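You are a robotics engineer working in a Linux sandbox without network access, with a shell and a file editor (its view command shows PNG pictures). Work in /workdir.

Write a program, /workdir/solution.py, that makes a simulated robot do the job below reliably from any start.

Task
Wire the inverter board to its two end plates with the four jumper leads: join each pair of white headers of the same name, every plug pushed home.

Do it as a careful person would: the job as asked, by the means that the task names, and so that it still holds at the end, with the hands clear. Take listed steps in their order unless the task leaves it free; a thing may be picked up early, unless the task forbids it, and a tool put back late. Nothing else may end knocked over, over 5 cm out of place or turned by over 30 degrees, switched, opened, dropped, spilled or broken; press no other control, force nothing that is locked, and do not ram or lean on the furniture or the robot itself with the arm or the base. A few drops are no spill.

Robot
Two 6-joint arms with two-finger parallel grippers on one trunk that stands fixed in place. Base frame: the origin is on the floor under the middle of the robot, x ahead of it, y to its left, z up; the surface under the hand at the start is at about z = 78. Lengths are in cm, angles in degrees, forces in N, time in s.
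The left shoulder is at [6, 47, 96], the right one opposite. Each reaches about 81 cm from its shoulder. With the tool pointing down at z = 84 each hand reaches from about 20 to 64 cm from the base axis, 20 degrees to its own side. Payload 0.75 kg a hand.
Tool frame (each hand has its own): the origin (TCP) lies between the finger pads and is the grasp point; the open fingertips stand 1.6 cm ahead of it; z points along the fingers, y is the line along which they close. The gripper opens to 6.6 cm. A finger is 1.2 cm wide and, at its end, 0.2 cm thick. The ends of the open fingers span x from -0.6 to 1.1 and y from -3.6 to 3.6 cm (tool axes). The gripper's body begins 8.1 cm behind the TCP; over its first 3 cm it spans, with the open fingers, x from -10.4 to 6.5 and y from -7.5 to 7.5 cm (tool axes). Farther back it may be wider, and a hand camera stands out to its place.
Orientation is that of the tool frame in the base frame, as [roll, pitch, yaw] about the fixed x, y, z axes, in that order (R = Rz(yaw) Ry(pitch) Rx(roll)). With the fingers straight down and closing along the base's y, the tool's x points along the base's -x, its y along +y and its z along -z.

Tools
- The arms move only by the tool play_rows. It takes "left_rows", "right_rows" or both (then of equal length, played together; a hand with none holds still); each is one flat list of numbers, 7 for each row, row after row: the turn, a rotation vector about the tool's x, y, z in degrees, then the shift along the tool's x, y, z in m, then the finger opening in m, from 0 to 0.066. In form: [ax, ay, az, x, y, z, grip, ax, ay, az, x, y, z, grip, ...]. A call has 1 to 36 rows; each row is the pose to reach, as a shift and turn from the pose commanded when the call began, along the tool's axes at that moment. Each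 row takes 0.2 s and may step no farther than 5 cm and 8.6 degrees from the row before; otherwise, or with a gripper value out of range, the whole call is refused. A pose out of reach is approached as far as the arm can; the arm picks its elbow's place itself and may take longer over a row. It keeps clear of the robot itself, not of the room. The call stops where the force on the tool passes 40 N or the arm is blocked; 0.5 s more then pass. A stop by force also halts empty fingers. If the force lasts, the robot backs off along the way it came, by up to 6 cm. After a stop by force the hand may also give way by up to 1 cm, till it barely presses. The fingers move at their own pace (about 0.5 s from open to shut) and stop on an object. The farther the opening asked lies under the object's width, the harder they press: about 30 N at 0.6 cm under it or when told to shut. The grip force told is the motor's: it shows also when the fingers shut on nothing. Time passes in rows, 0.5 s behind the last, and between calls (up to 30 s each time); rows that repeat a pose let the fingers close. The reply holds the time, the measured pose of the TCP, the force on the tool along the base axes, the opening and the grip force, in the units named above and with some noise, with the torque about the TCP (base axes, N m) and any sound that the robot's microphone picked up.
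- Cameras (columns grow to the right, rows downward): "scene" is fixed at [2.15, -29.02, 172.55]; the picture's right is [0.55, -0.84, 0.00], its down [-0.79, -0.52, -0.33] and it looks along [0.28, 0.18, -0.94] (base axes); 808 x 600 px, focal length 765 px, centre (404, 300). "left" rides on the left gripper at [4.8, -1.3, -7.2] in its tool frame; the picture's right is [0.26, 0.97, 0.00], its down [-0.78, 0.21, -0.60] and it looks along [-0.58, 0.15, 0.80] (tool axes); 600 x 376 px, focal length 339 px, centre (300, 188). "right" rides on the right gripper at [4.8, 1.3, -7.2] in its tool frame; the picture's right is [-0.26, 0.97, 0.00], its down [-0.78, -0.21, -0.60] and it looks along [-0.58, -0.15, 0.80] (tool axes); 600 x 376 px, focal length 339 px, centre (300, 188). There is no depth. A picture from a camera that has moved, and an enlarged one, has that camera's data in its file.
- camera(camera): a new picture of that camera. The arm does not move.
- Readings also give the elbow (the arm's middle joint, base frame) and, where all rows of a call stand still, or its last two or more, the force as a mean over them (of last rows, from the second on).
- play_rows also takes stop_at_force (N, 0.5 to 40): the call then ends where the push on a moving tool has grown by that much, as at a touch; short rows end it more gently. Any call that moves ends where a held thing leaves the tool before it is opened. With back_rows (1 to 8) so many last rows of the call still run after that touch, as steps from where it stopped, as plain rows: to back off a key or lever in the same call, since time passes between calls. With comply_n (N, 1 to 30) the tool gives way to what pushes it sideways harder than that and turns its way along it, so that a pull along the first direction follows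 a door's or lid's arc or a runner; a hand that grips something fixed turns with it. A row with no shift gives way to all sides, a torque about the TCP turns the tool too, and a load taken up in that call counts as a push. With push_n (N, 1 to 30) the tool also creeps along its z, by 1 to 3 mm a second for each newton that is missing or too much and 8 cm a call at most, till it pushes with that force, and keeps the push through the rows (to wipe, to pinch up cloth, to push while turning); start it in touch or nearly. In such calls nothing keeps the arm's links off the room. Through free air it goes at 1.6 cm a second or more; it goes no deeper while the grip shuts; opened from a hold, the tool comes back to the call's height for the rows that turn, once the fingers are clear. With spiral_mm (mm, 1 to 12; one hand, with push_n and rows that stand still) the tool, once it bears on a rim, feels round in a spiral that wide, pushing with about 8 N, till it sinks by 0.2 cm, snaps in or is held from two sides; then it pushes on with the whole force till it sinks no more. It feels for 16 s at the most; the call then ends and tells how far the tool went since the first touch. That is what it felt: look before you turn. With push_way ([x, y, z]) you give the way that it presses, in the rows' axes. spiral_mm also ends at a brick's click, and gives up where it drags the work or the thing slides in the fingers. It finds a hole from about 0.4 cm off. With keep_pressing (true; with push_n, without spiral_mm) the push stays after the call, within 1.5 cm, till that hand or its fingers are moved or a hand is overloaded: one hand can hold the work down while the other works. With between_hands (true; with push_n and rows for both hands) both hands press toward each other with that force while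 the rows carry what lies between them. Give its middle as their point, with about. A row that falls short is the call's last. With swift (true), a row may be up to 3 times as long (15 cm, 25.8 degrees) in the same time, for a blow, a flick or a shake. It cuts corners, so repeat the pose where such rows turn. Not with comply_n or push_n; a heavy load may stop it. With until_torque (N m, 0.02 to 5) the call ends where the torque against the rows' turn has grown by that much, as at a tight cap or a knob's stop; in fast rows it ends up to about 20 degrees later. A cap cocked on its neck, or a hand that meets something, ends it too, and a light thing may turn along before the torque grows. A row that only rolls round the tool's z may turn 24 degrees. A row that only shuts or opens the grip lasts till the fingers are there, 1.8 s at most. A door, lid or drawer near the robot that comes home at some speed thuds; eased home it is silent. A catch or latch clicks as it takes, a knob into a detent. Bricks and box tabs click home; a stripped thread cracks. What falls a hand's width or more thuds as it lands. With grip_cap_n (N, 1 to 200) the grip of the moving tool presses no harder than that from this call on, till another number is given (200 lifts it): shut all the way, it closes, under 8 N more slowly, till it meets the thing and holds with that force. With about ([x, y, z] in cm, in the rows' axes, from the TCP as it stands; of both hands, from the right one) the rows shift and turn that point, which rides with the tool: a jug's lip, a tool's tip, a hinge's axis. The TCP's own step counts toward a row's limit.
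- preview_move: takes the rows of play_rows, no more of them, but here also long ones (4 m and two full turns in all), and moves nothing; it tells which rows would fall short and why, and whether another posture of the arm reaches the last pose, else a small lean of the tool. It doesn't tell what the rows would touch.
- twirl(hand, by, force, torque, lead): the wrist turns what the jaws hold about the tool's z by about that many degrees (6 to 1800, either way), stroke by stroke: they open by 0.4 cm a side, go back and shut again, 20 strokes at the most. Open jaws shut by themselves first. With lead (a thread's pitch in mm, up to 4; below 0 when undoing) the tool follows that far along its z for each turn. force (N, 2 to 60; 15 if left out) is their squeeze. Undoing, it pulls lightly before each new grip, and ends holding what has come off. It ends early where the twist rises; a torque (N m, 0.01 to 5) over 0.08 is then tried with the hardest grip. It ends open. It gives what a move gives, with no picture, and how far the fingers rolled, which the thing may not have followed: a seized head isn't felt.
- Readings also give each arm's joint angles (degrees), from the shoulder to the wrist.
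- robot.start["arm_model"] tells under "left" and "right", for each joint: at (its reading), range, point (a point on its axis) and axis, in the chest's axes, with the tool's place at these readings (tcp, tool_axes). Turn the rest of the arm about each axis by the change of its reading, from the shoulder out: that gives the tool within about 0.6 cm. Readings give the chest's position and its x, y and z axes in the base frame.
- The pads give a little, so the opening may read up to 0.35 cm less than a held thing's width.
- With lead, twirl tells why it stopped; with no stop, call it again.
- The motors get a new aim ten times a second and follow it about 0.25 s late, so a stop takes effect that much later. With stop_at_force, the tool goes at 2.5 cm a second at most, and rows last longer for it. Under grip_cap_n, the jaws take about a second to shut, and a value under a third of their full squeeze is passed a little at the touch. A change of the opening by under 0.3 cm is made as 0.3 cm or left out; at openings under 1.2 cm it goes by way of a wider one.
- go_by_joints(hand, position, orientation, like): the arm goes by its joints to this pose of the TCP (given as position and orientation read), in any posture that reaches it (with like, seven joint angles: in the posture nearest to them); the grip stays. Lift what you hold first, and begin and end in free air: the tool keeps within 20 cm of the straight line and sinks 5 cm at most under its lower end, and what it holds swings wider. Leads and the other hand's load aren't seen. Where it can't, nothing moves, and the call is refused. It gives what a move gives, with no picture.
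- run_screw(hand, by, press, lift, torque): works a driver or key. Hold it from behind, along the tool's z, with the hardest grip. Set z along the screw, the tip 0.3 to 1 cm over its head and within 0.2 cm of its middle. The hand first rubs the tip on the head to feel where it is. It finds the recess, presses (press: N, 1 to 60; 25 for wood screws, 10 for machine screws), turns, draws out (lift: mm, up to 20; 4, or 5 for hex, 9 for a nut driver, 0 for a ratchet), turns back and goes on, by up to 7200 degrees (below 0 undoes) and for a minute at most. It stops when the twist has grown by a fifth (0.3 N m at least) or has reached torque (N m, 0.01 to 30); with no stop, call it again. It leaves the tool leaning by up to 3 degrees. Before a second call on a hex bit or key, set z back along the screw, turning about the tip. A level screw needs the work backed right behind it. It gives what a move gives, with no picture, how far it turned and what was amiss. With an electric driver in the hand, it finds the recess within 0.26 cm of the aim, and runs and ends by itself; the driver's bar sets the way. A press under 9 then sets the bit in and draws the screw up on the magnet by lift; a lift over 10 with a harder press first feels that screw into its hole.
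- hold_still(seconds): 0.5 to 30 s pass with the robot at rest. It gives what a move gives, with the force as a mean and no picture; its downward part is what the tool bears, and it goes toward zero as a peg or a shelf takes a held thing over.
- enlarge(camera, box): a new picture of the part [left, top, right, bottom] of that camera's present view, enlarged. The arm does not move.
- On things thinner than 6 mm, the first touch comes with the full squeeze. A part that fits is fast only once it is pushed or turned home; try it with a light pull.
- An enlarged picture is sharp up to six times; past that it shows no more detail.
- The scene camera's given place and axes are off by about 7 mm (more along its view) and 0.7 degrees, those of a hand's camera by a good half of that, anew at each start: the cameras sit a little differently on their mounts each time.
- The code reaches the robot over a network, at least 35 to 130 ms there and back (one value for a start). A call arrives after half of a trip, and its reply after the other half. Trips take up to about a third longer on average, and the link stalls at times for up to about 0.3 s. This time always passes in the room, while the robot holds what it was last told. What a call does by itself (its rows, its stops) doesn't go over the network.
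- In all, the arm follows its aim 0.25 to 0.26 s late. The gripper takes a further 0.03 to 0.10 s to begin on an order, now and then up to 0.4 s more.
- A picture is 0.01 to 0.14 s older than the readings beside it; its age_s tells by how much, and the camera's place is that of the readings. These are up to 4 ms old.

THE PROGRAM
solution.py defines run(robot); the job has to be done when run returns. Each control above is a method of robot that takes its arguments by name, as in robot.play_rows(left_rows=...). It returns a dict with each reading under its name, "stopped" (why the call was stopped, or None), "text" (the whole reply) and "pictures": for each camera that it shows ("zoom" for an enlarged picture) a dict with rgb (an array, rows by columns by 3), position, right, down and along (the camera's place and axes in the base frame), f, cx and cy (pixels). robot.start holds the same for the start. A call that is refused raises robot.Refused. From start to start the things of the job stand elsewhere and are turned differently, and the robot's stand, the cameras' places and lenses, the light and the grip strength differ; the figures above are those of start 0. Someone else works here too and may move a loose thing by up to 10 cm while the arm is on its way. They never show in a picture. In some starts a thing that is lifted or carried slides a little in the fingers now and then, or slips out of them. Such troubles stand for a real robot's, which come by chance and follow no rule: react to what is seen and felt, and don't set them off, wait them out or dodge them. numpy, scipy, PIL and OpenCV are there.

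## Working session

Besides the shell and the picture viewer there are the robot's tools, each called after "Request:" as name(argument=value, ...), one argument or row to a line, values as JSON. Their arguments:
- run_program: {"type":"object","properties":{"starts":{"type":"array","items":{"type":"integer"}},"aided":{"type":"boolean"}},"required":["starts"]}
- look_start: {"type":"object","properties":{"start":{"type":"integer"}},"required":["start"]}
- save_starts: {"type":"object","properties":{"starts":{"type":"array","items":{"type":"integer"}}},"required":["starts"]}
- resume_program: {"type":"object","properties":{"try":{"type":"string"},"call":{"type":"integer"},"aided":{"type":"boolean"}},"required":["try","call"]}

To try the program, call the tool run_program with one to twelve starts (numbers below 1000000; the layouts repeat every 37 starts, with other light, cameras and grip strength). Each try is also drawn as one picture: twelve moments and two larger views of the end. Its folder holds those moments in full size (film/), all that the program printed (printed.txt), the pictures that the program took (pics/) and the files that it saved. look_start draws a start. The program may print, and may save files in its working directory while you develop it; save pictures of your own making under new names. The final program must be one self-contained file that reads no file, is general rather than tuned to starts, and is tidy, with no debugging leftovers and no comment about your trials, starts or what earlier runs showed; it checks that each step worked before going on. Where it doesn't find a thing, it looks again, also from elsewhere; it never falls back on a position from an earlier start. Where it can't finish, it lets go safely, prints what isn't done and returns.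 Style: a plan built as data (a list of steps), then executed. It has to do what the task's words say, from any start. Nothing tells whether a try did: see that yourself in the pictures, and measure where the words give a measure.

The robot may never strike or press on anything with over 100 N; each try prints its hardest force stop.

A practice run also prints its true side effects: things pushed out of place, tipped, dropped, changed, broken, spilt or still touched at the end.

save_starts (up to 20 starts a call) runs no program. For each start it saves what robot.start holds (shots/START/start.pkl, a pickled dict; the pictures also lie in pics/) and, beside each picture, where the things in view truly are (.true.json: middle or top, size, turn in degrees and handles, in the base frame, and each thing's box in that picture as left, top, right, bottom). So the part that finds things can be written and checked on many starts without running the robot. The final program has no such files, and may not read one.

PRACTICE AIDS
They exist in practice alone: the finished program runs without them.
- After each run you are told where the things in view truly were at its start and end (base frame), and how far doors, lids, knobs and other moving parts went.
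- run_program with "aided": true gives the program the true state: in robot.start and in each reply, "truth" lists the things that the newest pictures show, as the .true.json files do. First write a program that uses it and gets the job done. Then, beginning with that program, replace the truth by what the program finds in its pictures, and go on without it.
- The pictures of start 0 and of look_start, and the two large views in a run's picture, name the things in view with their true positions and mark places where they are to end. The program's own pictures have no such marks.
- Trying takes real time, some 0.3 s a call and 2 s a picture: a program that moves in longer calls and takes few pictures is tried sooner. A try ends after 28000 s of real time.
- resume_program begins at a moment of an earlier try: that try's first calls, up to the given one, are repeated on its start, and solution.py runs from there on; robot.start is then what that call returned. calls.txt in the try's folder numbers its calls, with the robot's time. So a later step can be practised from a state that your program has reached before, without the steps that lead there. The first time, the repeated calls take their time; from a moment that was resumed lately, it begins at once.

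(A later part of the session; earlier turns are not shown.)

```bash
cd /workdir && cat src/70_station.py src/72_take.py src/80_plan.py
```

```text
# ---------------------------------------------------------------- one hand's work

LOOKOUTS = (41, 30), (48, 26), (33, 26), (41, 42), (44, 16)     # for the search for the jig, to a hand's own side
FACINGS = (0, 43), (-20, 35), (20, 50), (0, 25)     # veer and slant of the near looks at the headers
PUSHES = 4, 9, 14, 19, 24, 28                       # forces that a plug is pushed home with, in turn
SWAYS = (0, -4), (3, 0), (0, 4), (-6, 0)           # sideways forces that free a plug that sticks
HOME = 0.1                                          # the most that a plug may stand over its seat


def grasp(lean, depth=0.0):
    """The tool's pose in a plug's frame: on the body's sides, leaning from the key side toward the wire."""
    axes = axes_from(X + Z, [-np.cos(np.radians(lean)), 0, np.sin(np.radians(lean))])
    tips = [-depth, 0, -0.26 - 0.5 * np.cos(np.radians(lean))]
    return frame(axes, tips - axes @ [0.25, 0, 1.6])


def eased(plug, degrees):
    """A plug's pose turned about its body so that the line of the grip is nearer to level by so much."""
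    y = plug[:3, 1] * np.sign(plug[2, 1] + 1e-9)
    return turn_about(place(plug, -0.5 * Z), np.cross(Z, y), min(degrees, np.degrees(np.arcsin(y[2])))) @ plug


def lies_flat(plug):
    return abs(plug[2, 2]) < 0.35


def lowest(plug):
    return place(plug, np.vstack([PLUG_BODY, PLUG_NOSE]))[:, 2].min()


def side_slots(sign):
    return [slot for slot, y in enumerate(SLOTS) if y * sign > 0]


class Station:
    """One hand and the four headers on its side. Poses are as this hand reads them."""

    def __init__(self, hand, pairs, plugged):
        self.hand = hand
        self.pairs = pairs      # for each side, the pairs of slots to be joined, with the end plate's first
        self.plugged = plugged  # for each slot that has a plug in it, on either side, whether that is home
        self.slots = side_slots(hand.sign)
        self.lookouts = itertools.cycle(LOOKOUTS)
        self.jig = None
        self.held = None        # the held plug's pose in the tool frame
        self.origin = None      # the poses of the tool and of that plug when it was taken
        self.target = None      # the pose of the header that it is to go into
        self.least_lean = None  # the flattest that the tool may lie there

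    # ---- getting about

    def header(self, slot):
        return self.jig @ shift(SLOTS[slot] * Y)

    def spare(self, slot, lean):
        """Degrees to spare in the joints on the way to a header with a plug that is held at this lean."""
        header = self.header(slot)
        return min(self.hand.reach(header @ SEATED @ grasp(lean)),
                   self.hand.reach(header @ shift([-4, 0, 4]) @ SEATED @ grasp(lean + 9)))

    def obstacles(self):
        """Boxes in the jig's frame round what stands fast, and round the wires, which give way."""
        headers = [[(-0.7, y - 0.7, -9), (0.6, y + 0.7, 1.2 * (slot in self.plugged))] for slot, y in enumerate(SLOTS)]
        wires = [[(-0.5, SLOTS[max(pair)], -9), (2.0, SLOTS[min(pair)], 8.5)]
                 for pairs in self.pairs.values() for pair in pairs if set(pair) <= set(self.plugged)]
        wires += [[(-0.2, SLOTS[slot] - 0.2, -9), (0.2, SLOTS[slot] + 0.2, 5.0)] for slot in self.plugged]
        return np.vstack([FIXTURES, headers]), np.array([FIXTURES[0], *wires])

    def travel(self, T, grip=None):
        """Go to pose T by a way that keeps clear of the jig and of the wires that stand on it."""
        hand = self.hand
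        ends = [place(pose, hand.TIP) for pose in (hand.pose, T)]
        front = np.inf if self.jig is None else self.jig[0, 3] - 7
        drawn = [np.array([min(p[0], front) if p[2] < BENCH + 15 else p[0], p[1], p[2]]) for p in ends]
        high = [np.array([p[0], p[1], max(p[2], BENCH + 15)]) for p in drawn]
        hand.go(T, [drawn[0], *high, drawn[1]], grip)
        hand.renew_aim()

    def overlook(self, x, y):
        return frame(pointing(-self.hand.sign * Y, -5), [x, y, BENCH + 26])

    def stand_by(self, ahead=-11.5, aside=36):
        """Go high up and to the side, from where the camera sees along the jig's front."""
        sign = self.hand.sign
        x, y = np.multiply(LOOKOUTS[0], (1, sign)) if self.jig is None else place(self.jig, [ahead, aside * sign, 0])[:2]
        self.travel(self.overlook(x, y), OPEN)

    def back_off(self):
        """Put down what is held and draw the hand back from whatever it is at."""
        hand = self.hand
        self.put_back()
        if place(hand.pose, hand.TIP)[2] < BENCH + 6:
            self.let_go()

    def withdraw(self):
        for _ in range(3):
            try:
                self.back_off()
                return self.stand_by()
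            except Trouble as trouble:
                print(f'{self.hand.side} hand, drawing back: {trouble}')

    # ---- the jig

    def search_jig(self, view):
        """The jig's pose, wherever it is in the view, or None. More than one side of it has to show."""
        fits = [fit_jig(view, guess, self.slots, 0.8, self.plugged) for guess in jig_guesses(view, self.slots)]
        best = max((f for f in fits if f.score > 0.7 and len(f.slots) >= 6), key=lambda f: f.score, default=None)
        if best:
            DBG('jig', view, jig_shape(0, self.plugged), best, best.pose)
        return best and best.pose

    def find_jig(self):
        hand = self.hand
        everywhere = np.array(list(itertools.product(range(30, 64, 2), range(-44, 44, 2), [BENCH])))
        for x, y in itertools.islice(self.lookouts, len(LOOKOUTS)):
            self.travel(self.overlook(x, y * hand.sign), OPEN)
            found = self.search_jig(hand.scan(everywhere, 2))
            if found is not None:
                self.jig = levelled(found)
                return
        raise Trouble('the jig was not found')

    def face_headers(self, veer, slant, aim=(0, 0, 0)):
        """A near view of this side's headers and labels, and the jig's pose in it or None."""
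        hand = self.hand
        middle = SLOTS[self.slots].mean() * Y
        self.travel(hand.vantage(place(self.jig, middle + aim), place(turn(Z, veer * hand.sign), X), slant, 21), OPEN)
        view = hand.scan(place(self.jig, np.outer(np.linspace(1, 21, 11) * hand.sign, Y) - X), 2)
        found = fit_jig(view, self.jig, self.slots, 3.0, self.plugged)
        DBG('face', view, jig_shape(0, self.plugged), found, found.pose)
        if found.score < 0.65 or len(set(found.slots) & set(self.slots)) < 3:
            return view, None
        self.jig = levelled(found.pose @ shift(middle)) @ shift(-middle)
        return view, found.pose

    def read_labels(self):
        """Pair each header of the end plate with the board's header of the same name."""
        outer, inner, *board = sorted(self.slots, key=lambda slot: -abs(SLOTS[slot]))
        choices = [[(outer, board[0]), (inner, board[1])], [(outer, board[1]), (inner, board[0])]]
        votes = np.zeros(2)
        for veer, slant in FACINGS:
            view, jig = self.face_headers(veer, slant, 0.8 * LABEL.mean(0))
            if jig is not None:
                votes += [sum(label_likeness(view, jig, *pair) for pair in choice) for choice in choices]
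            DBG('votes', votes)
            if np.ptp(votes) > 0.8:
                self.pairs[self.hand.side] = choices[votes.argmax()]
                return
        raise Trouble('the labels could not be read')

    # ---- taking a plug

    def plan_grasp(self, plug, opening, slot=None, begun=None):
        """The best way to take a plug, so that it can go into a slot if one is given: cost, lean and easing.

        The lean and easing that the hand has begun with are given up only for much better ones.
        """
        hand, (fast, wires), to_jig = self.hand, self.obstacles(), inverse(self.jig)
        fingertips = np.vstack([finger_corners(opening, side, 1.0) for side in (1, -1)])
        flat, options = lies_flat(plug), []
        leans = (15, 0, -18, 30) if slot is None else (42, 44, 38, 33, 26) if flat else (48, 41, 55, 62, 70)
        for lean in leans:
            spare_there = room_there = 99
            if slot is not None:
                spare_there = self.spare(slot, lean)
                room_there = hand.room(to_jig @ self.header(slot) @ SEATED @ grasp(lean), FIXTURES)
            for easing in (0,) if flat else (0, 8, 16, 24):
                T = eased(plug, easing) @ grasp(lean)
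                spare = min(hand.reach(T), hand.reach(T @ shift(-4.5 * Z)))
                room = min(hand.room(to_jig @ T, fast), room_there)
                low = 0 if flat else place(T, fingertips)[:, 2].min() - lowest(plug) - 0.35
                cost = (abs(lean - leans[0]) / 25 + (easing / 16) ** 2 + (min(low, 0) / 0.2) ** 2
                        + 2 * max(0, 1.6 - room) ** 2 + 0.5 * max(0, 1 - hand.room(to_jig @ T, wires)) ** 2
                        + (max(0, 22 - spare) / 12) ** 2 + (max(0, 15 - spare_there) / 12) ** 2
                        - 0.8 * ((lean, easing) == begun))
                options.append((cost if min(spare, spare_there) > 2 and room > 0 else np.inf, lean, easing))
        return min(options)

    def fit_plug(self, plug, shape, reach, neighbours=()):
        """The best fit of a plug near where it was; neighbours (in its frame) help to tell it from them."""
        view = self.hand.look(plug[:3, 3], 1.3 if reach > 1 else 4.0)
        ray, starts = unit(plug[:3, 3] - view.eye), [plug]
        if reach > 1:
            group = shape + [part for n, T in enumerate(neighbours) for part in moved(WIRED_PLUG, T, n)]
            starts = [nudge(plug, np.r_[ray * depth, ray * np.radians(roll)]) for depth in (-1.3, 0, 1.3) for roll in (-8, 0, 8)]
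            starts, reach = seek(view, group, starts, reach, 2), 0.4
        starts = [nudge(T, np.r_[ray * depth, ray * np.radians(roll)]) for T in starts
                  for depth in (-0.5, 0, 0.5) for roll in (-6, 0, 6)]
        fits = [fit([view], shape, T, (1, 8), (0.15, 0.1, 0.06, 0.03, 0.02)) for T in seek(view, shape, starts, reach, 3)]
        best = max(fits, key=lambda f: f.merit)
        DBG('plug', view, shape, best, inverse(plug) @ best.pose)
        return best

    def see_plug(self, plug, shape, reach, neighbours=()):
        """Find a plug again near where it was, with a wider search if need be."""
        for reach in reach, max(2.0, 1.4 * reach):
            best = self.fit_plug(plug, shape, reach, neighbours)
            if reach > 1 and 0.4 < best.score < 0.7:
                best = self.fit_plug(best.pose, shape, 0.7)
            if best.score > 0.6 and (best.support('stripe', 1.0) > 0.5 or min(best.support('body'), best.support('nose')) > 0.8):
                return best.pose
        raise Trouble('the plug is not where it was seen')

    def see_held(self):
        """Measure how the plug sits in the fingers."""
        hand = self.hand
        self.feel_held()
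        view = hand.look(place(hand.pose @ self.held, -0.1 * Z), 4.0)
        plug = view.tool @ self.held
        for pitches in ((0,), (-45, -30, -15, 0, 15, 30, 45)):
            starts = [plug @ turn_about(PIVOT, Y, pitch) for pitch in pitches]
            fits = [fit([view], PLUG, T, (0.3, (5, 10, 5)), (0.12, 0.08, 0.05, 0.03, 0.02), axes=plug[:3, :3])
                    for T in seek(view, PLUG, starts, 0.8, 3)]
            best = max(fits, key=lambda f: f.merit)
            DBG('held', view, PLUG, best, inverse(plug) @ best.pose)
            if best.score > 0.55 and best.support('stripe') > 0.6:
                self.held = inverse(view.tool) @ best.pose
                return
        raise Trouble('the plug in the fingers cannot be made out')

    def feel_held(self):
        if self.hand.width < 0.55:
            self.held = None
            raise Trouble('the plug is not in the fingers')

    def take(self, plug, opening, slot=None, shape=WIRED_PLUG, neighbours=()):
        """Grip a plug; gives the pose that it was seen in last."""
        hand = self.hand

        def planned(begun=None):
            cost, *way = self.plan_grasp(plug, opening, slot, begun)
            DBG('grasp', cost, *way)
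            if cost == np.inf:
                raise Trouble('the plug is out of reach')
            return way

        def tool(back, aside=0.0):
            depth = 0.33 - 0.5 * abs(np.sin(np.radians(lean))) if lies_flat(plug) else 0.12
            return eased(plug, easing) @ grasp(lean, depth) @ inverse(hand.fingers) @ shift([aside, 0, -back])

        lean, easing = planned()
        self.travel(tool(4.5, 1.2), 3.0)
        if np.allclose(hand.fingers, np.eye(4)):
            hand.find_fingers()
        for _ in range(3):
            plug = self.see_plug(plug, shape, 3.2, neighbours)
            lean, easing = planned((lean, easing))
            if hand.swing(tool(2.2)) < 30:
                break
            hand.go(tool(4.0, 0.8), pace=1.0)
        for _ in range(4):
            hand.go(tool(2.2), grip=opening, pace=1.0)
            plug, before = self.see_plug(plug, shape, 0.7), plug
            if gap(plug, before)[0] < 0.35:
                break
        hand.land(tool(0), tool(2.2))
        for tries in range(4):
            plug = self.see_plug(plug, shape, 0.5)
            miss = offset(hand.pose, tool(0))[:3]
            excess = np.abs(miss @ plug[:3, :3]) / [0.17, 0.35, 0.2]
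            DBG('landed', -miss @ plug[:3, :3])
            if excess.max() < (1 if tries < 3 else 2):
                break
            if tries == 3 or excess[1] > 2:
                raise Trouble('the fingers do not get round the plug')
            hand.go(shift(0.5 * tries * miss) @ tool(0), pace=0.2)
        self.held, self.origin = inverse(hand.pose) @ eased(plug, easing), (hand.pose, plug)
        hand.set_grip(0.0)
        DBG('grip', hand.width, hand.reply[hand.side + '_grasp_force'])
        self.feel_held()
        return plug

    def carry(self, T, via=(), pace=1.0):
        """Move with the plug in the fingers."""
        self.hand.go(T, via, pace=pace)
        self.feel_held()

    def let_go(self):
        hand = self.hand
        hand.relax()
        hand.set_grip(max(2.0, min(hand.width, 3.0)))
        self.held = None
        hand.retreat(2.5)

    def put_back(self):
        """Put the held plug down where it was taken; a loose lead is drawn out straight on the way."""
        hand = self.hand
        try:
            if self.held is not None and self.origin is not None and hand.width > 0.55:
                tool, plug = self.origin
                tool = shift((max(lowest(plug) - lowest(tool @ self.held), 0) + 0.1) * Z) @ tool
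                here, there = place(hand.pose, hand.TIP), place(tool, hand.TIP)
                via = [here + 2 * Z, [min(here[0], self.jig[0, 3] - 5), here[1], here[2] + 3], there + 3 * Z]
                hand.relax()
                if lies_flat(plug):
                    self.carry(shift(9 * (Z - plug[:3, 2])) @ tool, [*via[:2], via[1] + 8 * Z], pace=2.0)
                    via = [there + 1.5 * Z - 2 * plug[:3, 2]]
                self.carry(tool, via, pace=1.5)
                self.let_go()
        finally:
            self.held = None


# ---------------------------------------------------------------- the job

SIDES = 'left', 'right'
ROUNDS = 2      # runs through the plan
TRIES = 3       # at one step in each round
STANDPOINTS = (-11.5, 36), (-14, 27), (-9, 42), (-7, 20)        # for the look at the leads, in the jig's frame

# Each step: what is done, on which side, and for which of that side's two leads.
PLAN = [('survey', 'left'), ('survey', 'right'),
        ('first_end', 'left', 0), ('second_end', 'left', 0), ('first_end', 'left', 1), ('second_end', 'left', 1),
        ('first_end', 'right', 0), ('second_end', 'right', 0), ('first_end', 'right', 1), ('second_end', 'right', 1),
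        ('inspect', 'right'), ('inspect', 'left')]


class Job:
    """The steps of the plan. Each does only what is still missing, with one hand while the other keeps clear."""

    def __init__(self, robot):
        self.pairs, self.plugged = {}, {}
        self.stations = {side: Station(Hand(robot, side), self.pairs, self.plugged) for side in SIDES}
        self.busy = list(self.stations.values())    # the hands that have not drawn back
        self.round = 0
        self.troubles = []                          # of the present step

    def turn_to(self, station):
        for other in self.busy:
            if other is not station:
                other.withdraw()
        self.busy = [station] if station else []
        return station

    def nearest(self, slot):
        """The hand to work at a header: that of its side, unless the other reaches it much better."""
        own, other = sorted(self.stations.values(), key=lambda station: slot not in station.slots)
        spare = [-1 if station.jig is None else max(station.spare(slot, 33), station.spare(slot, 44)) for station in (own, other)]
        return other if spare[0] < min(12, spare[1] - 5) else own

    def survey(self, side):
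        if side not in self.pairs:
            station = self.turn_to(self.stations[side])
            station.find_jig()
            station.read_labels()

    def first_end(self, side, number):
        begun = [any(slot in self.plugged for slot in pair) for pair in self.pairs[side]]
        if not begun[number]:
            standpoint = STANDPOINTS[(self.round + len(self.troubles)) % len(STANDPOINTS)]
            self.turn_to(self.stations[side]).first_end(self.pairs[side][number], begun.count(False), standpoint, self.round == 0)

    def second_end(self, side, number):
        self.first_end(side, number)
        first, slot = sorted(self.pairs[side][number], key=lambda slot: slot not in self.plugged)
        if slot not in self.plugged:
            if self.troubles and (isinstance(self.troubles[-1], Astray) or len(self.troubles) == 2):
                self.turn_to(self.nearest(first)).stand_again(first, slot)
            self.turn_to(self.nearest(slot)).second_end(slot, first)

    def inspect(self, side):
        for slot in self.turn_to(self.stations[side]).inspect():
            self.turn_to(self.nearest(slot)).revisit(slot)

    def attempt(self, action, *what):
        """Do one step, beginning it afresh after a trouble; tells whether it is done."""
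        self.troubles = []
        while len(self.troubles) < TRIES and not any(isinstance(trouble, Covered) for trouble in self.troubles):
            try:
                for station in self.busy * bool(self.troubles):
                    station.back_off()
                getattr(self, action)(*what)
                return True
            except Trouble as trouble:
                print(f'{action} {what}: {trouble}')
                DBG('TROUBLE', str(trouble))
                self.troubles.append(trouble)
        self.turn_to(None)
        return False

    def undone(self):
        unread = [f'the headers on the {side} were not told apart' for side in SIDES if side not in self.pairs]
        return unread + [f'header {slot + 1} from the left has no plug that is home'
                         for slot in range(len(SLOTS)) if not self.plugged.get(slot)]


def run(robot):
    job = Job(robot)
    STATIONS.extend(job.stations.values())
    for job.round in range(ROUNDS):
        held_up = set()
        for action, side, *number in PLAN:
            if side not in held_up and not job.attempt(action, side, *number):
                held_up.add(side)
        if not job.undone():
            break
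    job.turn_to(None)
    for text in job.undone():
        print('not done:', text)
```

```bash
cd /workdir && cat src/74_plug.py src/90_dev.py; cat build.sh exp.py
```

```text
    # ---- plugging in

    def held_lean(self):
        return np.degrees(np.arctan2(self.held[2, 2], -self.held[2, 0]))

    def cocked(self, tip, upright=False):
        """The tool pose that has the nose's tip there, with its far outer corner the lowest, or else upright.

        Where the plug has turned in the fingers, the tool follows it no farther than its least lean.
        """
        sign = self.hand.sign
        tip = np.multiply(tip, [1, sign, 1])
        short = self.least_lean - self.held_lean()
        if upright:
            tilt = frame(SEATED[:3, :3]) @ turn_about(PIVOT - NOSE_TIP, Y, max(short, 0))
        else:
            tilt = turn(Y, max(9, short)) @ turn(X, -6 * sign) @ frame(SEATED[:3, :3])
        return self.target @ shift(tip) @ tilt @ shift(-NOSE_TIP) @ inverse(self.held)

    def find_least_lean(self):
        """The flattest that the tool may lie with the plug in the header."""
        for lean in range(20, 70, 2):
            T = self.target @ SEATED @ grasp(lean)
            if self.hand.reach(T) > 6 and self.hand.room(inverse(self.jig) @ T, FIXTURES) > 0.9:
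                return lean
        raise Trouble('the header is out of reach')

    def see_header(self, slot, back, wide):
        """Measure the header's pose from so far back along the line of sight; tells whether it was found."""
        hand, shape = self.hand, jig_shape(SLOTS[slot], self.plugged)
        near = self.cocked([0, 0, 0.4])
        self.carry(shift(back * unit((near @ hand.camera)[:3, 3] - place(self.target, -0.5 * Z))) @ near)
        if hand.unsure:
            hand.renew_aim()
        if wide:
            self.see_held()
        views = [hand.look()] + ([] if wide else [hand.look(place(self.target, -0.5 * Z), 2.5)])
        for view, corners in itertools.product(views, (PLUG_BODY, PLUG_NOSE)):
            view.hide(place(view.tool @ self.held, corners))
        ray = unit(self.target[:3, 3] - views[0].eye)
        spread = (-2, -1, 0, 1, 2) if wide else (0,)
        starts = [nudge(self.target, np.r_[ray * 0.8 * i, ray * np.radians(2.5 * j)]) for i in spread for j in spread]
        best = max((fit(views[:1], shape, T, (1, 3), (0.2, 0.15, 0.1, 0.06, 0.03))
                    for T in seek(views[0], shape, starts, 2.8 if wide else 0.8, 4)), key=lambda f: f.score)
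        if not wide:
            best = fit(views, shape, best.pose, (0.5, 1), (0.05, 0.03, 0.02))
        DBG('header', views[-1], shape, best, inverse(self.target) @ best.pose, best.spread[:3])
        if best.score > 0.68:
            self.target = best.pose
        return best.score > 0.68

    def find_header(self, slot):
        """Find the header in a wide search, then measure it from nearer."""
        for back in 7, 9, 5:
            if self.see_header(slot, back, True) and self.see_header(slot, 5, False):
                return
        raise Trouble('the header is not where it was seen')

    def see_mating(self, depth=0.03):
        """Measure the held plug and the header in one picture; gives the nose's tip in the header's frame."""
        hand = self.hand
        self.feel_held()
        view = hand.look((place(self.target, -0.9 * Z) + place(hand.pose @ self.held, -0.8 * Z)) / 2, 2.8)
        plug = view.tool @ self.held
        shape = [PLUG[0], PLUG[2], Part('nose', PLUG_NOSE, behind=['body'], keep=lambda p: place(
            inverse(self.target) @ plug, p)[:, 2] > 0.45)]
        for pitches in (0,), (-24, -12, 0, 12, 24):
            starts = seek(view, shape, [plug @ turn_about(PIVOT, Y, pitch) for pitch in pitches], 0.6, 2)
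            held = max((fit([view], shape, T, (0.15, (3, 6, 3)), (0.1, 0.06, 0.04, 0.02), axes=plug[:3, :3])
                        for T in starts), key=lambda f: f.merit)
            if held.score > 0.7:
                break
        DBG('mating', view, shape, held, inverse(plug) @ held.pose)
        if held.support('stripe') < 0.5:
            raise Trouble('the plug in the fingers cannot be made out')
        self.held = inverse(view.tool) @ held.pose
        for corners in PLUG_BODY, PLUG_NOSE:
            view.hide(place(held.pose, corners))
        header = self.fit_header(view, self.target, 0.4, (0.3, 0.3, depth), 0.2)
        if header.score < 0.85:
            wider = self.fit_header(view, self.target, 1.2, (1, 1, 0.2), 2)
            header = wider if wider.score > max(0.75, header.score + 0.05) else header
        if header.score > 0.5:
            self.target = header.pose
        DBG('tip', place(inverse(self.target) @ held.pose, NOSE_TIP), show(inverse(self.target) @ held.pose @ inverse(SEATED))[3:], header.score, round(self.held_lean()), hand.force)
        return place(inverse(self.target) @ held.pose, NOSE_TIP) * [1, hand.sign, 1]

    @staticmethod
    def fit_header(view, header, reach, *sigma):
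        """One header, moved mostly across the line of sight."""
        shape = [Part('header', HEADER)]
        return fit([view], shape, seek(view, shape, [header], reach)[0], sigma, (0.08, 0.05, 0.03, 0.02),
                   prior=header, axes=axes_from(Y, header[:3, 3] - view.eye))

    def held_tilt(self):
        """Degrees by which the held plug's top leans away from the robot."""
        return -np.degrees(self.target[:3, 0] @ self.hand.pose[:3, :3] @ self.held[:3, 2])

    def push(self, tip, force, upright=False, rows=4):
        """Bring the nose's tip toward a place, pushing with this force."""
        force = self.target[:3, :3] @ np.multiply(force, [1, self.hand.sign, 1])
        point = place(self.held, PIVOT if upright else NOSE_TIP)
        self.hand.bear(self.cocked(tip, upright), force, point, rows)

    def enter(self, bias):
        """Dip a corner of the nose into the mouth, slide it to the mouth's far wall and let it sink.

        bias is how far to aim off, learnt from the misses. Gives the place of the tip, or None.
        """
        start = np.array([-0.17, -0.04, 0.0])
        for height in 0.8, 0.6, 0.6, 0.6:
            self.carry(self.cocked(start + bias + height * Z), pace=0.8)
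            miss = np.abs(self.see_mating() - start - bias)[:2].max()
            if miss < 0.2:
                break
        if miss > 0.55:
            raise Astray('the wire holds the plug back')
        self.push(start + bias, [0, 0, -1.0], rows=5)
        tip = self.see_mating()
        if tip[2] > 0.12:
            self.push(start + bias - 0.1 * Z, [0, 0, -2.0])
            tip = self.see_mating()
        lean = self.held_lean()
        for force in 0.8, 1.4, 2.0, 2.6:
            if tip[2] < -0.15 and np.abs(tip[:2]).max() < 0.3:
                return tip
            if not (-0.5 < tip[0] < (0.12 if tip[2] < 0.05 else -0.06) and -0.3 < tip[1] < (0.25 if force < 1 else 0.1)):
                bias[:2] += 0.4 * (start - tip)[:2] * (force < 1)
                return None
            short = [tip[0] < 0.02 and tip[2] > -0.1 and self.held_lean() > lean - 2.5, tip[1] < -0.06]
            if any(short):
                self.push([min(tip[0] + 0.15 * short[0], 0.03), 0, -0.1], [force * short[0], (force + 0.7) * short[1], -0.7], rows=3)
            self.push([min(tip[0] + 0.1 * short[0], 0), 0, -0.3], [0, 0, -2.0], rows=2)
            tip = self.see_mating()
            if not any(short):
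                break
        return tip if tip[2] < 0.03 and abs(tip[1]) < 0.08 and abs(tip[0]) < 0.25 else None

    def right_plug(self, tip):
        """Stand the plug up in the mouth; tells whether it is in. A pull turns it back between the fingers."""
        for pull in 0, 2, 3.5:
            self.push([np.clip(tip[0], -0.15, 0.05), 0, -0.4], [-pull, 0, -2.5], True, 6)
            tip = self.see_mating()
            if tip[2] > -0.05 or self.held_tilt() < 5:
                break
        if tip[2] > -0.17 or np.abs(tip[:2]).max() > 0.3:
            return False
        ray = place(inverse(self.target), (self.hand.pose @ self.hand.camera)[:3, 3])
        self.target = self.target @ shift(ray * tip[0] / ray[0])
        return True

    def push_in(self):
        """Push the plug in, drawing it upright and swaying it where it sticks; tells whether it snapped home."""
        hand, snapped, stuck, depth, pull = self.hand, False, False, 0.0, 0.0
        self.least_lean = max(self.least_lean, self.held_lean() - 2)
        for force in PUSHES:
            pull = np.clip(0.5 * (pull + self.held_tilt()), -0.4, 5)
            pressed_on = snapped
            with contextlib.suppress(Stopped):
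                for push in [(*sway, -12) for sway in SWAYS if stuck] + [(-pull, 0, -force)]:
                    self.push([0, 0, -0.9], push, True, 3)
                    snapped |= hand.heard('snap')
            snapped |= hand.heard('snap')
            depth, before = -self.see_mating(0.005)[2], depth
            stuck = depth < min(0.6, before + 0.1) and not snapped
            over_rim = place(inverse(self.target) @ hand.pose @ hand.fingers, [0.75, 0, 1.6])[2]
            DBG('pushed', force, snapped, over_rim, pull, stuck)
            if pressed_on or hand.unsure or over_rim < 0.05 or depth > 0.83 and (snapped or force > 15):
                break
        return snapped and depth > 0.6

    def see_seat(self, header, reach):
        """How far the plug in a header stands over its seat, or None where there is none; and the header's pose."""
        hand, reaches = self.hand, (0.1, 0.06, 0.04, 0.02)
        distance = gap(hand.pose @ hand.camera, header)[0]
        view = hand.look(header[:3, 3], float(np.clip(0.3 * distance / max(reach, 1), 1.5, 6)))
        tie = dict(sigma=((0.5, 0.5, 0.05 * reach), 0.7), axes=axes_from(Y, header[:3, 3] - view.eye))
        starts = [seek(view, socketed(height), [header @ shift(height * Z) @ SEATED], reach)[0] for height in (0, 0.3, 0.6)]
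        plug = max((fit([view], [PLUG[0], PLUG[2]], T, reaches=reaches, **tie) for T in starts), key=lambda f: f.merit)
        face = np.array([[(0.43, y, z) for z in np.linspace(-0.7, -0.15, 5)] for y in (0, -0.34, 0.34)])
        shades = lookup(view.channels[GREEN], view.pixels(place(plug.pose, face))).mean(1)
        view.hide(place(plug.pose, PLUG_BODY))
        starts = [plug.pose @ inverse(SEATED) @ shift(-height * Z) for height in np.arange(0, 0.9, 0.15)]
        socket = max((fit([view], [Part('header', HEADER)], T, reaches=reaches, **tie) for T in starts), key=lambda f: f.merit)
        eye, stripe = place(inverse(socket.pose), [view.eye, place(plug.pose, STRIPE.mean(0))])
        seated = place(SEATED, STRIPE.mean(0))
        height = (eye + (stripe - eye) * (seated - eye)[0] / (stripe - eye)[0] - seated)[2]
        DBG('seat', view, [Part('header', HEADER)], socket, inverse(header) @ socket.pose, height, plug.score, list(shades))
        if min(plug.score, socket.score) > 0.45 and shades[0] < 0.92 * shades[1:].min() and -0.2 < height < 0.9:
            return height, socket.pose
        return None, header

    def grip_in_header(self, slot, height):
        """Take hold of the plug that stands so high in the header last seen."""
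        plug = self.take(self.target @ shift(height * Z) @ SEATED, 2.0, slot, socketed(height))
        self.target = plug @ inverse(SEATED) @ shift(-height * Z)
        self.jig = levelled(self.target) @ shift(-SLOTS[slot] * Y)
        self.origin = None

    def plug_in(self, slot):
        """Put the held plug, which is near the header, into it and see that it is home."""
        hand, bias = self.hand, np.zeros(3)
        self.target = self.header(slot)
        self.least_lean = self.find_least_lean()
        self.find_header(slot)
        for attempt in range(1, 11):
            tip = self.enter(bias)
            if tip is not None and self.right_plug(tip):
                break
            hand.relax()
            self.carry(shift(0.9 * Z) @ hand.pose, pace=0.4)
            if attempt % 3 == 0:
                self.find_header(slot)
        else:
            raise Trouble('the plug does not enter the header')
        self.plugged[slot], self.origin = False, None
        self.plugged[slot] = self.push_in()
        self.let_go()
        self.jig = levelled(self.target) @ shift(-SLOTS[slot] * Y)
        self.seat(slot)

    def seat(self, slot):
        """With the hand before the header: see that its plug is home, and push it again if it is not."""
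        for pushes_left in 3, 2, 1, 0:
            for reach in 0.6, 1.5, 3.0:
                height, self.target = self.see_seat(self.target, reach)
                self.hand.retreat(2.0)
                if height is not None:
                    break
            if height is None or height < HOME or not pushes_left:
                break
            self.plugged[slot] = False
            self.grip_in_header(slot, height)
            self.least_lean = self.find_least_lean()
            self.see_mating()
            self.plugged[slot] = self.push_in()
            self.let_go()
        if height is None and not self.plugged[slot]:
            del self.plugged[slot]
            raise Trouble('the plug has not stayed in the header')
        self.plugged[slot] = height is None or height < HOME

    def revisit(self, slot):
        """Go to a header whose plug may not be home, and see to it."""
        self.target = self.header(slot)
        self.travel(self.target @ SEATED @ grasp(46) @ shift(-5 * Z), 2.0)
        self.target = self.see_seat(self.target, 3.0)[1]
        self.seat(slot)

    def inspect(self):
        """Look along this side's headers; gives the slots whose plugs are not seen to be home."""
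        for veer, slant in FACINGS:
            jig = self.face_headers(veer, slant)[1]
            if jig is not None:
                heights = {slot: self.see_seat(jig @ shift(SLOTS[slot] * Y), 0.6)[0] for slot in self.slots if slot in self.plugged}
                return [slot for slot, height in heights.items() if height is None or height > HOME]
        raise Trouble('the headers are not where they were seen')

    def pull_out(self, slot):
        """Take a plug out of its header again."""
        hand = self.hand
        self.target = self.header(slot)
        self.grip_in_header(slot, 0.0)
        tool, flat = hand.pose, self.header(slot) @ frame(axes_from(Z, hand.sign * Y), [-8, 6 * hand.sign, 0.5 - RIM])
        with contextlib.suppress(Stopped):
            for force in *PUSHES, 32:
                hand.bear(shift(0.6 * Z) @ tool, force * Z, place(self.held, PIVOT), 3)
                DBG('pulled', force, offset(tool, hand.pose)[:3], hand.width)
                if hand.heard('pop') or hand.pose[2, 3] - tool[2, 3] > 1.5:
                    break
        if not hand.heard('pop') and (hand.width < 0.55 or hand.pose[2, 3] - tool[2, 3] < 1.5):
            self.let_go()
            raise Trouble('the plug does not come out')
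        del self.plugged[slot]
        self.origin = flat @ grasp(40) @ inverse(hand.fingers), flat
        self.carry(shift(3 * Z) @ tool)
        self.see_held()


# ================= dev only
import pickle, time, traceback
np.set_printoptions(precision=2, suppress=True, linewidth=200)
LOG = []
def note(tag, **kw): LOG.append((tag, kw))
STATIONS = []
def snapshot():
    import copy
    return copy.deepcopy([({k: v for k, v in s.__dict__.items() if k not in ('hand', 'lookouts')},
                           {k: v for k, v in s.hand.__dict__.items() if k not in ('robot', 'chain', 'reply')}) for s in STATIONS])
def restore(robot, run, call):
    """stations as they stood just before call+1 of that run"""
    log = pickle.load(open(f'/workdir/runs/{run}/log.pkl', 'rb'))
    state = next(r[1] for t, r in log if t == 'state' and r[0] == call)
    now = robot.start; robot.start = log[0][1]; LOG[0] = log[0]; robot.n = call
    job = Job(robot); job.pairs.update(state[0][0]['pairs']); job.plugged.update(state[0][0]['plugged'])
    for s, (a, b) in zip(job.stations.values(), state):
        s.__dict__.update({k: v for k, v in a.items() if k not in ('pairs', 'plugged')}); s.hand.__dict__.update(b); s.hand.reply = now; STATIONS.append(s)
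    return job
class Spy:
    def __init__(s, robot):
        s._r = robot; s.start = robot.start; s.Refused = robot.Refused; s.n = 0; s.tag = ''
        LOG.append(('start', dict(robot.start)))
    def __getattr__(s, name):
        f = getattr(s._r, name)
        def call(**kw):
            LOG.append(('state', (s.n, snapshot())))
            r = f(**kw); s.n += 1
            d = {k: v for k, v in r.items() if k != 'truth'}
            d['call'] = s.n; d['name'] = name; d['args'] = {k: v for k, v in kw.items()}
            if 'truth' in r: d['truth'] = [t for t in r['truth'] if 'jumper' in t['name']]
            if 'pictures' in d: d['pictures'] = {c: {**p, 'rgb': cv2.imencode('.jpg', np.asarray(p['rgb'], np.uint8)[:, :, ::-1], [cv2.IMWRITE_JPEG_QUALITY, 96])[1]} for c, p in d['pictures'].items()}
            LOG.append((s.tag or name, d))
            return r
        return call
import builtins
TRACE = []
def print(*a, **k):
    import io; b = io.StringIO(); builtins.print(*a, file=b, **k); TRACE.append(b.getvalue())
    if ROBOT[0] is None or LOUD[0] or not b.getvalue().startswith('['): builtins.print(*a, **k)
LOUD = [False]
def dev(body):
    def run(robot):
        spy = Spy(robot); ROBOT[0] = spy
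        try:
            body(spy)
        except Exception:
            print('at call', spy.n, ''.join(l for l in traceback.format_exc().splitlines(True) if '^^' not in l and '~~' not in l)[-500:])
        finally:
            open('trace.txt', 'w').write(''.join(TRACE))
            pickle.dump(LOG, open('log.pkl', 'wb'))
    return run
def tool(d, u, a):
    a = np.radians(a); z = -np.cos(a) * u + np.sin(a) * d; x = np.sin(a) * u + np.cos(a) * d
    return np.c_[x, np.cross(z, x), z]
def draw(view, items, name=None):
    im = view.rgb[:, :, ::-1].clip(0,255).astype(np.uint8).copy()
    im[view.hidden > 0] = im[view.hidden > 0] * 0.7 + np.array([60, 0, 0])
    for shape, T in items:
        o = Outline(view, shape, T); d = o.measure(2.5)
        for u, e in zip(o.pixels, d):
            cv2.circle(im, (int((u[0] - 0.5) * 8), int((u[1] - 0.5) * 8)), 6, (255, 0, 255) if abs(e) < 1.2 else (0, 255, 255), -1, cv2.LINE_AA, 3)
    if name:
        draw.n = getattr(draw, 'n', 0) + 1
        cv2.imwrite(f'dbg_{draw.n:03d}_{name}.png', im)
    return im
def show(T): return np.r_[T[:3, 3], np.degrees(rotvec(T))]
def showstep(s): return np.r_[s[:3], np.degrees(s[3:6])]

def extra(r): return [l[:90] for l in r['text'].split('\n') if not l.startswith(('left','right','chest','clock'))]
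def drawleads(v,J,leads,fits,k=16):
    g=Ground(v,J,(-20,4),(-38,38),0.3); im=lookup(v.rgb,g.pixels)[::-1,::-1,::-1].clip(0,255).astype(np.uint8).copy(); im[~g.seen[::-1,::-1]]//=3
    P=lambda p:(int((38-p[1])*k),int((4-p[0])*k))
    for n,l in enumerate(leads):
        col=[(255,255,0),(255,0,255),(0,255,255),(255,128,0),(0,255,0)][n%5]
        for p in l.wire[::3]: cv2.circle(im,P(p),1,col,-1)
        for T in l.plugs: cv2.arrowedLine(im,P(place(T,-Z)),P(place(T,Z*1.6)),col if T[2,0]>0.7 else (0,0,255),1,tipLength=0.2)
        cv2.putText(im,f'{n}:{l.merit:.2f} u{[leads.index(o) for o in l.under]}',P(l.wire[10+15*(n%4)]+[0.5,0]),0,0.5,col,1)
    for f in fits: cv2.putText(im,f'{f.score:.2f}',P(place(inverse(J),f.pose[:3,3])+[-1.6,1,0]),0,0.4,(255,255,255),1)
    return im
ROBOT=[None]
def DBG(tag,*a):
    r=ROBOT[0]
    if r is None: return
    n=r.n; pre=f'[{n}] {tag}'
    def save(im): cv2.imwrite(f'dbg_{n:03d}_{tag}.jpg',im,[cv2.IMWRITE_JPEG_QUALITY,88])
    if tag=='truth':
        if 'truth' in r.start:
            t=r.camera(camera='scene')['truth']
            print(pre,[(x['centre'],x['yaw'],x['tilt']) for x in t if x['name']=='white jumper plug' and 4<x['tilt']<80])
    elif tag=='leads':
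        save(drawleads(*a)); print(pre,len(a[3]),[(np.round(l.wire[38]),len(l.plugs),round(float(l.merit),2),len(l.under)) for l in a[2]])
    elif tag=='ends':
        save(draw(a[0],[(WIRED_PLUG,f.pose) for f in a[1]])); print(pre,[(f.pose[:3,3],f.pose[:3,2],f.pose[:3,0],round(float(f.score),2)) for f in a[1]],*a[2:])
    elif a and isinstance(a[0],View):
        view,shape,f,T=a[:4]; save(draw(view,[(shape,f.pose)]))
        if tag=='mating' and np.abs(show(T)/[.05,.05,.05,2,2,2]).max()<1 and f.score>0.8: return
        print(pre,f'{f.score:.2f}',show(T),*[np.round(x,2) for x in a[4:]])
    else: print(pre,*[np.round(x,2) if isinstance(x,(float,list)) and not (isinstance(x,list) and (not x or not np.isscalar(x[0]) or isinstance(x[0],str))) else x for x in a])
#!/bin/bash
cd /workdir; cat src/[1-8]*.py src/90_dev.py ${1:-exp.py} > solution.py
run = dev(run)
```

```bash
cd /workdir && cat src/10_base.py src/20_arm.py src/40_hand.py
```

```text
import contextlib
import itertools

import cv2
import numpy as np
from scipy.spatial.transform import Rotation

X, Y, Z = np.eye(3)
BENCH = 78.0            # height of the bench top
OPEN = 6.6              # widest finger opening


# ---------------------------------------------------------------- geometry

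def unit(v):
    v = np.asarray(v, float)
    return v / np.linalg.norm(v, axis=-1, keepdims=True)


def frame(axes=np.eye(3), origin=(0, 0, 0)):
    """A 4x4 pose from its axes (columns) and its origin."""
    T = np.eye(4)
    T[:3, :3], T[:3, 3] = axes, origin
    return T


def shift(v):
    return frame(origin=v)


def turn(axis, degrees):
    return frame(Rotation.from_rotvec(unit(axis) * np.radians(degrees)).as_matrix())


def turn_about(point, axis, degrees):
    return shift(point) @ turn(axis, degrees) @ shift(-np.asarray(point))


def inverse(T):
    return frame(T[:3, :3].T, -T[:3, :3].T @ T[:3, 3])


def place(T, points):
    return np.asarray(points, float) @ T[:3, :3].T + T[:3, 3]


def rotvec(R):
    return Rotation.from_matrix(R[:3, :3]).as_rotvec()


def nudge(T, step):
    """T moved by step[:3] and turned about its own origin by step[3:] (base axes, radians)."""
    return frame(Rotation.from_rotvec(step[3:6]).as_matrix() @ T[:3, :3], T[:3, 3] + step[:3])


def offset(A, B):
    """The step that nudges pose A onto pose B."""
    return np.r_[B[:3, 3] - A[:3, 3], rotvec(B[:3, :3] @ A[:3, :3].T)]


def gap(A, B):
    """Distance (cm) and angle (degrees) between two poses."""
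    step = offset(A, B)
    return np.linalg.norm(step[:3]), np.degrees(np.linalg.norm(step[3:]))


def axes_from(x, z):
    """Right-handed axes with the given z and an x as near to the given one as may be."""
    z = unit(z)
    y = unit(np.cross(z, x))
    return np.c_[np.cross(y, z), y, z]


class Trouble(Exception):
    """A step did not work."""


class Stopped(Trouble):
    """A move was cut short."""


class Astray(Trouble):
    """The free plug of a lead that is in at one end cannot be taken where it is."""


class Covered(Trouble):
    """A lead has to wait for one that lies on it."""


# ---------------------------------------------------------------- arms

class Chain:
    """Kinematics of one arm, from the robot's own arm model."""
    JOINTS = [0, 1, 3, 4, 5, 6]
    WEIGHT = np.array([1, 1, 1, 15, 15, 15.0])

    def __init__(self, start, side):
        model = start['arm_model'][side]
        chest = frame(np.array(start['chest axes']).T, start['chest position'])
        self.rest = np.radians(model['at'])[self.JOINTS]
        self.limits = np.radians(model['range'])[self.JOINTS]
        self.limits[4, 0] = np.radians(1)       # the wrist stays bent to one side
        self.points = place(chest, model['point'])[self.JOINTS]
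        self.axes = unit(np.array(model['axis'])[self.JOINTS] @ chest[:3, :3].T)
        tool_axes = Rotation.from_matrix(np.array(model['tool_axes']).T).as_matrix()
        self.tool = chest @ frame(tool_axes, model['tcp'])

    def forward(self, q):
        """Tool pose and Jacobian at joint angles q."""
        T, points, axes = np.eye(4), [], []
        turns = Rotation.from_rotvec(self.axes * (q - self.rest)[:, None]).as_matrix()
        for point, axis, R in zip(self.points, self.axes, turns):
            points.append(place(T, point))
            axes.append(T[:3, :3] @ axis)
            T = T @ frame(R, point - R @ point)
        T = T @ self.tool
        return T, np.vstack([np.cross(axes, T[:3, 3] - np.array(points)).T, np.transpose(axes)])

    def pose(self, q):
        return self.forward(q)[0]

    def solve(self, T, q):
        """Joint angles near q that give tool pose T, or None."""
        for _ in range(40):
            now, J = self.forward(q)
            error, J = offset(now, T) * self.WEIGHT, J * self.WEIGHT[:, None]
            if np.linalg.norm(error) < 1e-3:
                return q
            step = np.linalg.solve(J.T @ J + 0.05 * np.eye(6), J.T @ error)
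            q = q + step / max(1.0, np.abs(step).max() / 0.4)
        return None

    def margin(self, q):
        """Degrees left to the nearest joint limit."""
        return np.degrees(np.minimum(q - self.limits[:, 0], self.limits[:, 1] - q).min())

    def posture(self, T):
        """The usual posture (elbow up, wrist not flipped) for tool pose T, or None."""
        wrist = place(T, [0, 0, -20]) - self.points[0]
        heading = np.arctan2(wrist[1], wrist[0]) * self.axes[0, 2]
        for roll in (0.0, -1.5, 1.5):
            q = self.solve(T, np.array([heading, 0.6, 1.6, roll, 1.0, 0.0]))
            if q is None:
                continue
            q = (q + np.pi) % (2 * np.pi) - np.pi
            if q[4] < 0:
                q[3:] = (np.array([q[3] + np.pi, -q[4], q[5] + np.pi]) + np.pi) % (2 * np.pi) - np.pi
            if self.margin(q) > 0:
                return q
        return None

    def carry(self, q, point, target):
        """q with its first three joints changed so that a point of the tool lies at target."""
        q = q.copy()
        for _ in range(20):
            T, J = self.forward(q)
            lever = T[:3, :3] @ point
            error = target - T[:3, 3] - lever
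            if np.linalg.norm(error) < 1e-3:
                break
            J = J[:3, :3] + np.cross(J[3:, :3].T, lever).T
            q[:3] += np.linalg.solve(J.T @ J + 0.5 * np.eye(3), J.T @ error)
        return q


class Arm:
    """One arm: its readings, and moves that allow for its soft, sticky joints."""
    TRAIL = np.radians([0.18, 0.7, 0.4, 0.2, 0.3, 0.3])     # how far a joint stops short of its aim
    STIFFNESS = np.array([62, 260, 280, 55, 115, 15.0])     # N m for each radian between a joint and its aim
    TIP = np.array([0.25, 0.0, 1.3])                        # the point that paths are laid out for

    def __init__(self, robot, side):
        self.robot, self.side = robot, side
        self.sign = 1 if side == 'left' else -1
        self.chain = Chain(robot.start, side)
        self.read(robot.start)
        self.aim = self.q.copy()        # the joint angles last asked for
        self.unsure = False             # whether the robot may have changed its aim by itself
        self.grip = min(self.width, OPEN)

    def read(self, reply):
        """Take over the readings of a reply."""
        side = self.side
        self.reply = reply
        self.pose = frame(Rotation.from_euler('xyz', reply[side + '_orientation'], degrees=True).as_matrix(),
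                          reply[side + '_position'])
        self.width = reply[side + '_grip_width']
        self.force = np.array(reply[side + '_contact_force'])
        rough = np.radians(reply[side + '_joint angles'])[Chain.JOINTS]
        fine = self.chain.solve(self.pose, rough)
        self.q = fine if fine is not None and np.abs(fine - rough).max() < 0.02 else rough
        return reply

    def heard(self, sound):
        """Whether the last move made this sound."""
        return any(line.startswith('heard') and sound in line for line in self.reply['text'].splitlines())

    def play(self, path, grip=None):
        """Run through a list of joint aims."""
        if grip is not None:
            self.grip = grip
        for first in range(0, len(path), 36):
            part = path[first:first + 36]
            back = inverse(self.chain.pose(self.aim))
            rows = []
            for q in part:
                step = back @ self.chain.pose(q)
                rows += [*np.degrees(rotvec(step)), *step[:3, 3] / 100, self.grip / 100]
            reply = self.read(self.robot.play_rows(**{self.side + '_rows': [float(v) for v in rows]}))
            self.aim = part[-1].copy()
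            if reply['stopped']:
                self.aim, self.unsure = self.q.copy(), True
                raise Stopped(f'the {self.side} arm was stopped')
        return reply

    def renew_aim(self):
        """In free air, where the arm is not where it was sent: swing it to and fro to find the robot's own aim."""
        distance, angle = gap(self.pose, self.chain.pose(self.aim))
        if self.unsure or distance > 1.2 or angle > 2.5:
            middle, trails = self.aim, []
            for swing in -1, 1, -1:
                self.play([middle + swing * 1.6 * self.TRAIL] * 2)
                trails.append(self.aim - self.q)
            DBG('renew', distance, angle, np.degrees(np.mean(trails[1:], 0)))
            self.aim, self.unsure = self.aim - np.mean(trails[1:], 0), False
            self.play([middle] * 2)

    def wait(self, seconds):
        self.read(self.robot.hold_still(seconds=seconds))

    def spaced(self, path, pace):
        """A path from the present aim, cut into rows of at most pace cm."""
        rows, last = [], self.aim
        for q in path:
            distance, angle = gap(self.chain.pose(last), self.chain.pose(q))
            count = int(np.ceil(max(distance / pace, angle / min(7.0, 4 * pace),
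                                    np.degrees(np.abs(q - last).max()) / 10, 1e-6)))
            rows += list(np.linspace(last, q, count + 1)[1:])
            last = q
        return rows

    def leading(self, q, since):
        """The aim that brings the joints to q when they come from since."""
        return q + self.TRAIL * np.clip((q - since) / np.radians(0.2), -1, 1)

    def route(self, via, q_end):
        """Joint path on which the fingertips follow the points via, then go to posture q_end."""
        points = np.array([place(self.pose, self.TIP), *via, place(self.chain.pose(q_end), self.TIP)])
        lengths = np.r_[0, np.cumsum(np.linalg.norm(np.diff(points, axis=0), axis=1) + 1e-3)]
        count = int(max(lengths[-1] / 2.5, np.degrees(np.abs(q_end - self.q).max()) / 6)) + 1
        path = []
        for share in np.linspace(0, 1, count + 1)[1:-1]:
            target = [np.interp(share * lengths[-1], lengths, column) for column in points.T]
            path.append(self.chain.carry(self.q + share * (q_end - self.q), self.TIP, target))
        return path + [q_end]

    def go(self, T, via=(), grip=None, pace=3.0):
        """Move the tool to pose T; the wrist turns evenly on the way."""
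        near = gap(self.pose, T)[1] < 15
        q_end = self.chain.solve(T, self.q) if near else self.chain.posture(T)
        if q_end is None or self.chain.margin(q_end) < 1:
            raise Trouble(f'the {self.side} hand cannot reach {np.round(T[:3, 3], 1)}')
        path = self.route(via, q_end)
        path[-1] = self.leading(q_end, path[-2] if len(path) > 1 else self.q)
        return self.play(self.spaced(path, pace), grip)

    def land(self, T, start):
        """Come slowly from pose start to pose T, aiming off by what the first half of the way has shown."""
        half = nudge(start, offset(start, T) / 2)
        self.go(half, pace=0.5)
        self.go(shift(0.7 * offset(self.pose, half)[:3]) @ T, pace=0.3)

    def bear(self, T, force, point, rows=4):
        """Aim at pose T, which is near, and beyond it so far that a point of the tool pushes with this force."""
        start = self.pose @ shift(point)
        step = offset(start, T @ shift(point))
        path = [self.q]
        for share in np.arange(1, rows + 1) / rows:
            path.append(self.chain.solve(nudge(start, share * step) @ shift(-point), path[-1]))
            if path[-1] is None or self.chain.margin(path[-1]) < 0:
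                raise Trouble(f'the {self.side} hand cannot reach {np.round(T[:3, 3], 1)}')
        J = self.chain.forward(path[-1])[1]
        torques = (J[:3] + np.cross(J[3:].T, T[:3, :3] @ point).T).T @ force / 100
        beyond = self.leading(path[-1], self.q) - path[-1] + torques / self.STIFFNESS
        aims = np.array(path[1:]) + np.linspace(self.aim - self.q, beyond, rows + 1)[1:]
        self.unsure |= self.chain.margin(aims[-1]) < 1
        return self.play(self.spaced(aims, 2.0) + [aims[-1]] * 2)

    def relax(self):
        """Stop pushing: aim at where the joints are."""
        for _ in range(2):
            self.play(self.spaced([self.q], 1.0) + [self.q])

    def reach(self, T):
        """Degrees to spare in the joints at tool pose T; below zero when it is out of reach."""
        q = self.chain.posture(T)
        return -1.0 if q is None else self.chain.margin(q)

    def swing(self, T):
        """The most degrees that a joint has to turn to bring the tool to pose T."""
        q = self.chain.posture(T)
        return np.inf if q is None else np.degrees(np.abs(q - self.q).max())

    def set_grip(self, width):
        """Move the fingers; where they meet something fixed, the hand gives way and they go on."""
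        for _ in range(2):
            try:
                return self.play([self.aim] * 3, width)
            except Stopped:
                pass
        return self.play([self.aim] * 3, width)


# ---------------------------------------------------------------- a hand with its camera

def pointing(heading, tilt):
    """Tool axes: tilted from straight down toward a heading, with the camera on the opposite side."""
    z = np.sin(np.radians(tilt)) * unit(heading) - np.cos(np.radians(tilt)) * Z
    return axes_from(-unit(heading), z)


class Hand(Arm):
    """An arm with its camera. fingers is where that camera sees the tool, in the tool frame as read."""
    PICTURE = np.array([600.0, 376.0])

    def __init__(self, robot, side):
        super().__init__(robot, side)
        self.camera = inverse(self.pose) @ View(robot.start['pictures'][side]).pose
        self.focal = robot.start['pictures'][side]['f']
        self.fingers = np.eye(4)

    def view(self, picture, mask=True):
        view = View(picture)
        view.tool = view.pose @ inverse(self.camera)
        for side in (1, -1) * mask:
            view.hide(place(view.tool @ self.fingers, finger_corners(self.width, side, 6.0)))
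        return view

    def enlarged(self, corner, zoom):
        box = [float(v) for v in (*corner, *(corner + self.PICTURE / zoom))]
        return self.robot.enlarge(camera=self.side, box=box)['pictures']['zoom']

    def look(self, at=None, zoom=1.0, mask=True):
        """A new view; with at and zoom, enlarged round that point."""
        if at is None:
            return self.view(self.robot.camera(camera=self.side)['pictures'][self.side], mask)
        p = place(inverse(self.pose @ self.camera), at)
        size = self.PICTURE / zoom
        corner = np.clip(self.PICTURE / 2 + self.focal * p[:2] / p[2] - size / 2, 0, self.PICTURE - size)
        return self.view(self.enlarged(corner, zoom), mask)

    def scan(self, points, zoom):
        """The whole picture at zoom times the size, filled in with enlargements where it shows these points."""
        picture = dict(self.robot.camera(camera=self.side)['pictures'][self.side])
        plain = self.view(picture)
        pixels = plain.pixels(points)
        rgb = cv2.resize(plain.rgb, None, fx=zoom, fy=zoom, interpolation=cv2.INTER_CUBIC)
        width, height = plain.size
        for i, j in np.unique((pixels[plain.shows(pixels)] * zoom // plain.size).astype(int), axis=0):
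            tile = np.asarray(self.enlarged(self.PICTURE * (i, j) / zoom, zoom)['rgb'], np.float32)
            patch = rgb[j * height:(j + 1) * height, i * width:(i + 1) * width]
            patch[:] = tile * patch.mean((0, 1)) / tile.mean((0, 1))
        picture.update(rgb=rgb, f=plain.f * zoom, cx=plain.centre[0] * zoom, cy=plain.centre[1] * zoom)
        return self.view(picture)

    def vantage(self, target, heading, slant, distance):
        """The tool pose from which the camera sees target above the fingers, slant degrees from straight down."""
        axes = pointing(heading, slant - 19)
        eye = target - distance * pointing(heading, slant)[:, 2]
        return frame(axes, eye - axes @ self.camera[:3, 3])

    def find_fingers(self):
        """Measure where the camera sees the fingertips."""
        view = self.look(place(self.pose, [0.25, 0, 1.2]), 1.8, mask=False)
        shape = finger_shape(self.width)
        ray = unit(view.tool[:3, 3] - view.eye)
        starts = seek(view, shape, [shift(ray * d) @ view.tool for d in np.arange(-1.8, 1.9, 0.3)], 2.0, keep=3)
        best = max((fit([view], shape, T, (1.0, 0.4), (0.1, 0.06, 0.03, 0.02)) for T in starts), key=lambda f: f.score)
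        DBG('fingers', view, shape, best, inverse(view.tool) @ best.pose)
        if best.score < 0.55:
            raise Trouble('the fingertips were not found in the picture')
        self.fingers = inverse(view.tool) @ best.pose

    def retreat(self, distance):
        """Draw the fingers back along themselves, or else upward and toward the shoulder."""
        home = unit(self.chain.points[0] - self.pose[:3, 3])
        ways = [shift(distance * unit(way)) @ self.pose for way in (-self.pose[:3, 2], Z - self.pose[:3, 2] + home, Z + 2 * home)]
        self.go(next((T for T in ways if self.reach(T) > 2), ways[0]), pace=1.0)

    def room(self, T, boxes):
        """The gripper's least distance from these boxes with the tool at pose T, both in the jig's frame."""
        points = place(T, np.vstack([GRIPPER, CAMERA + self.camera[:3, 3]]))[:, None]
        beyond = np.maximum(boxes[:, 0] - points, points - boxes[:, 1])
        return (np.linalg.norm(np.maximum(beyond, 0), axis=2) + np.minimum(beyond.max(2), 0)).min()
```

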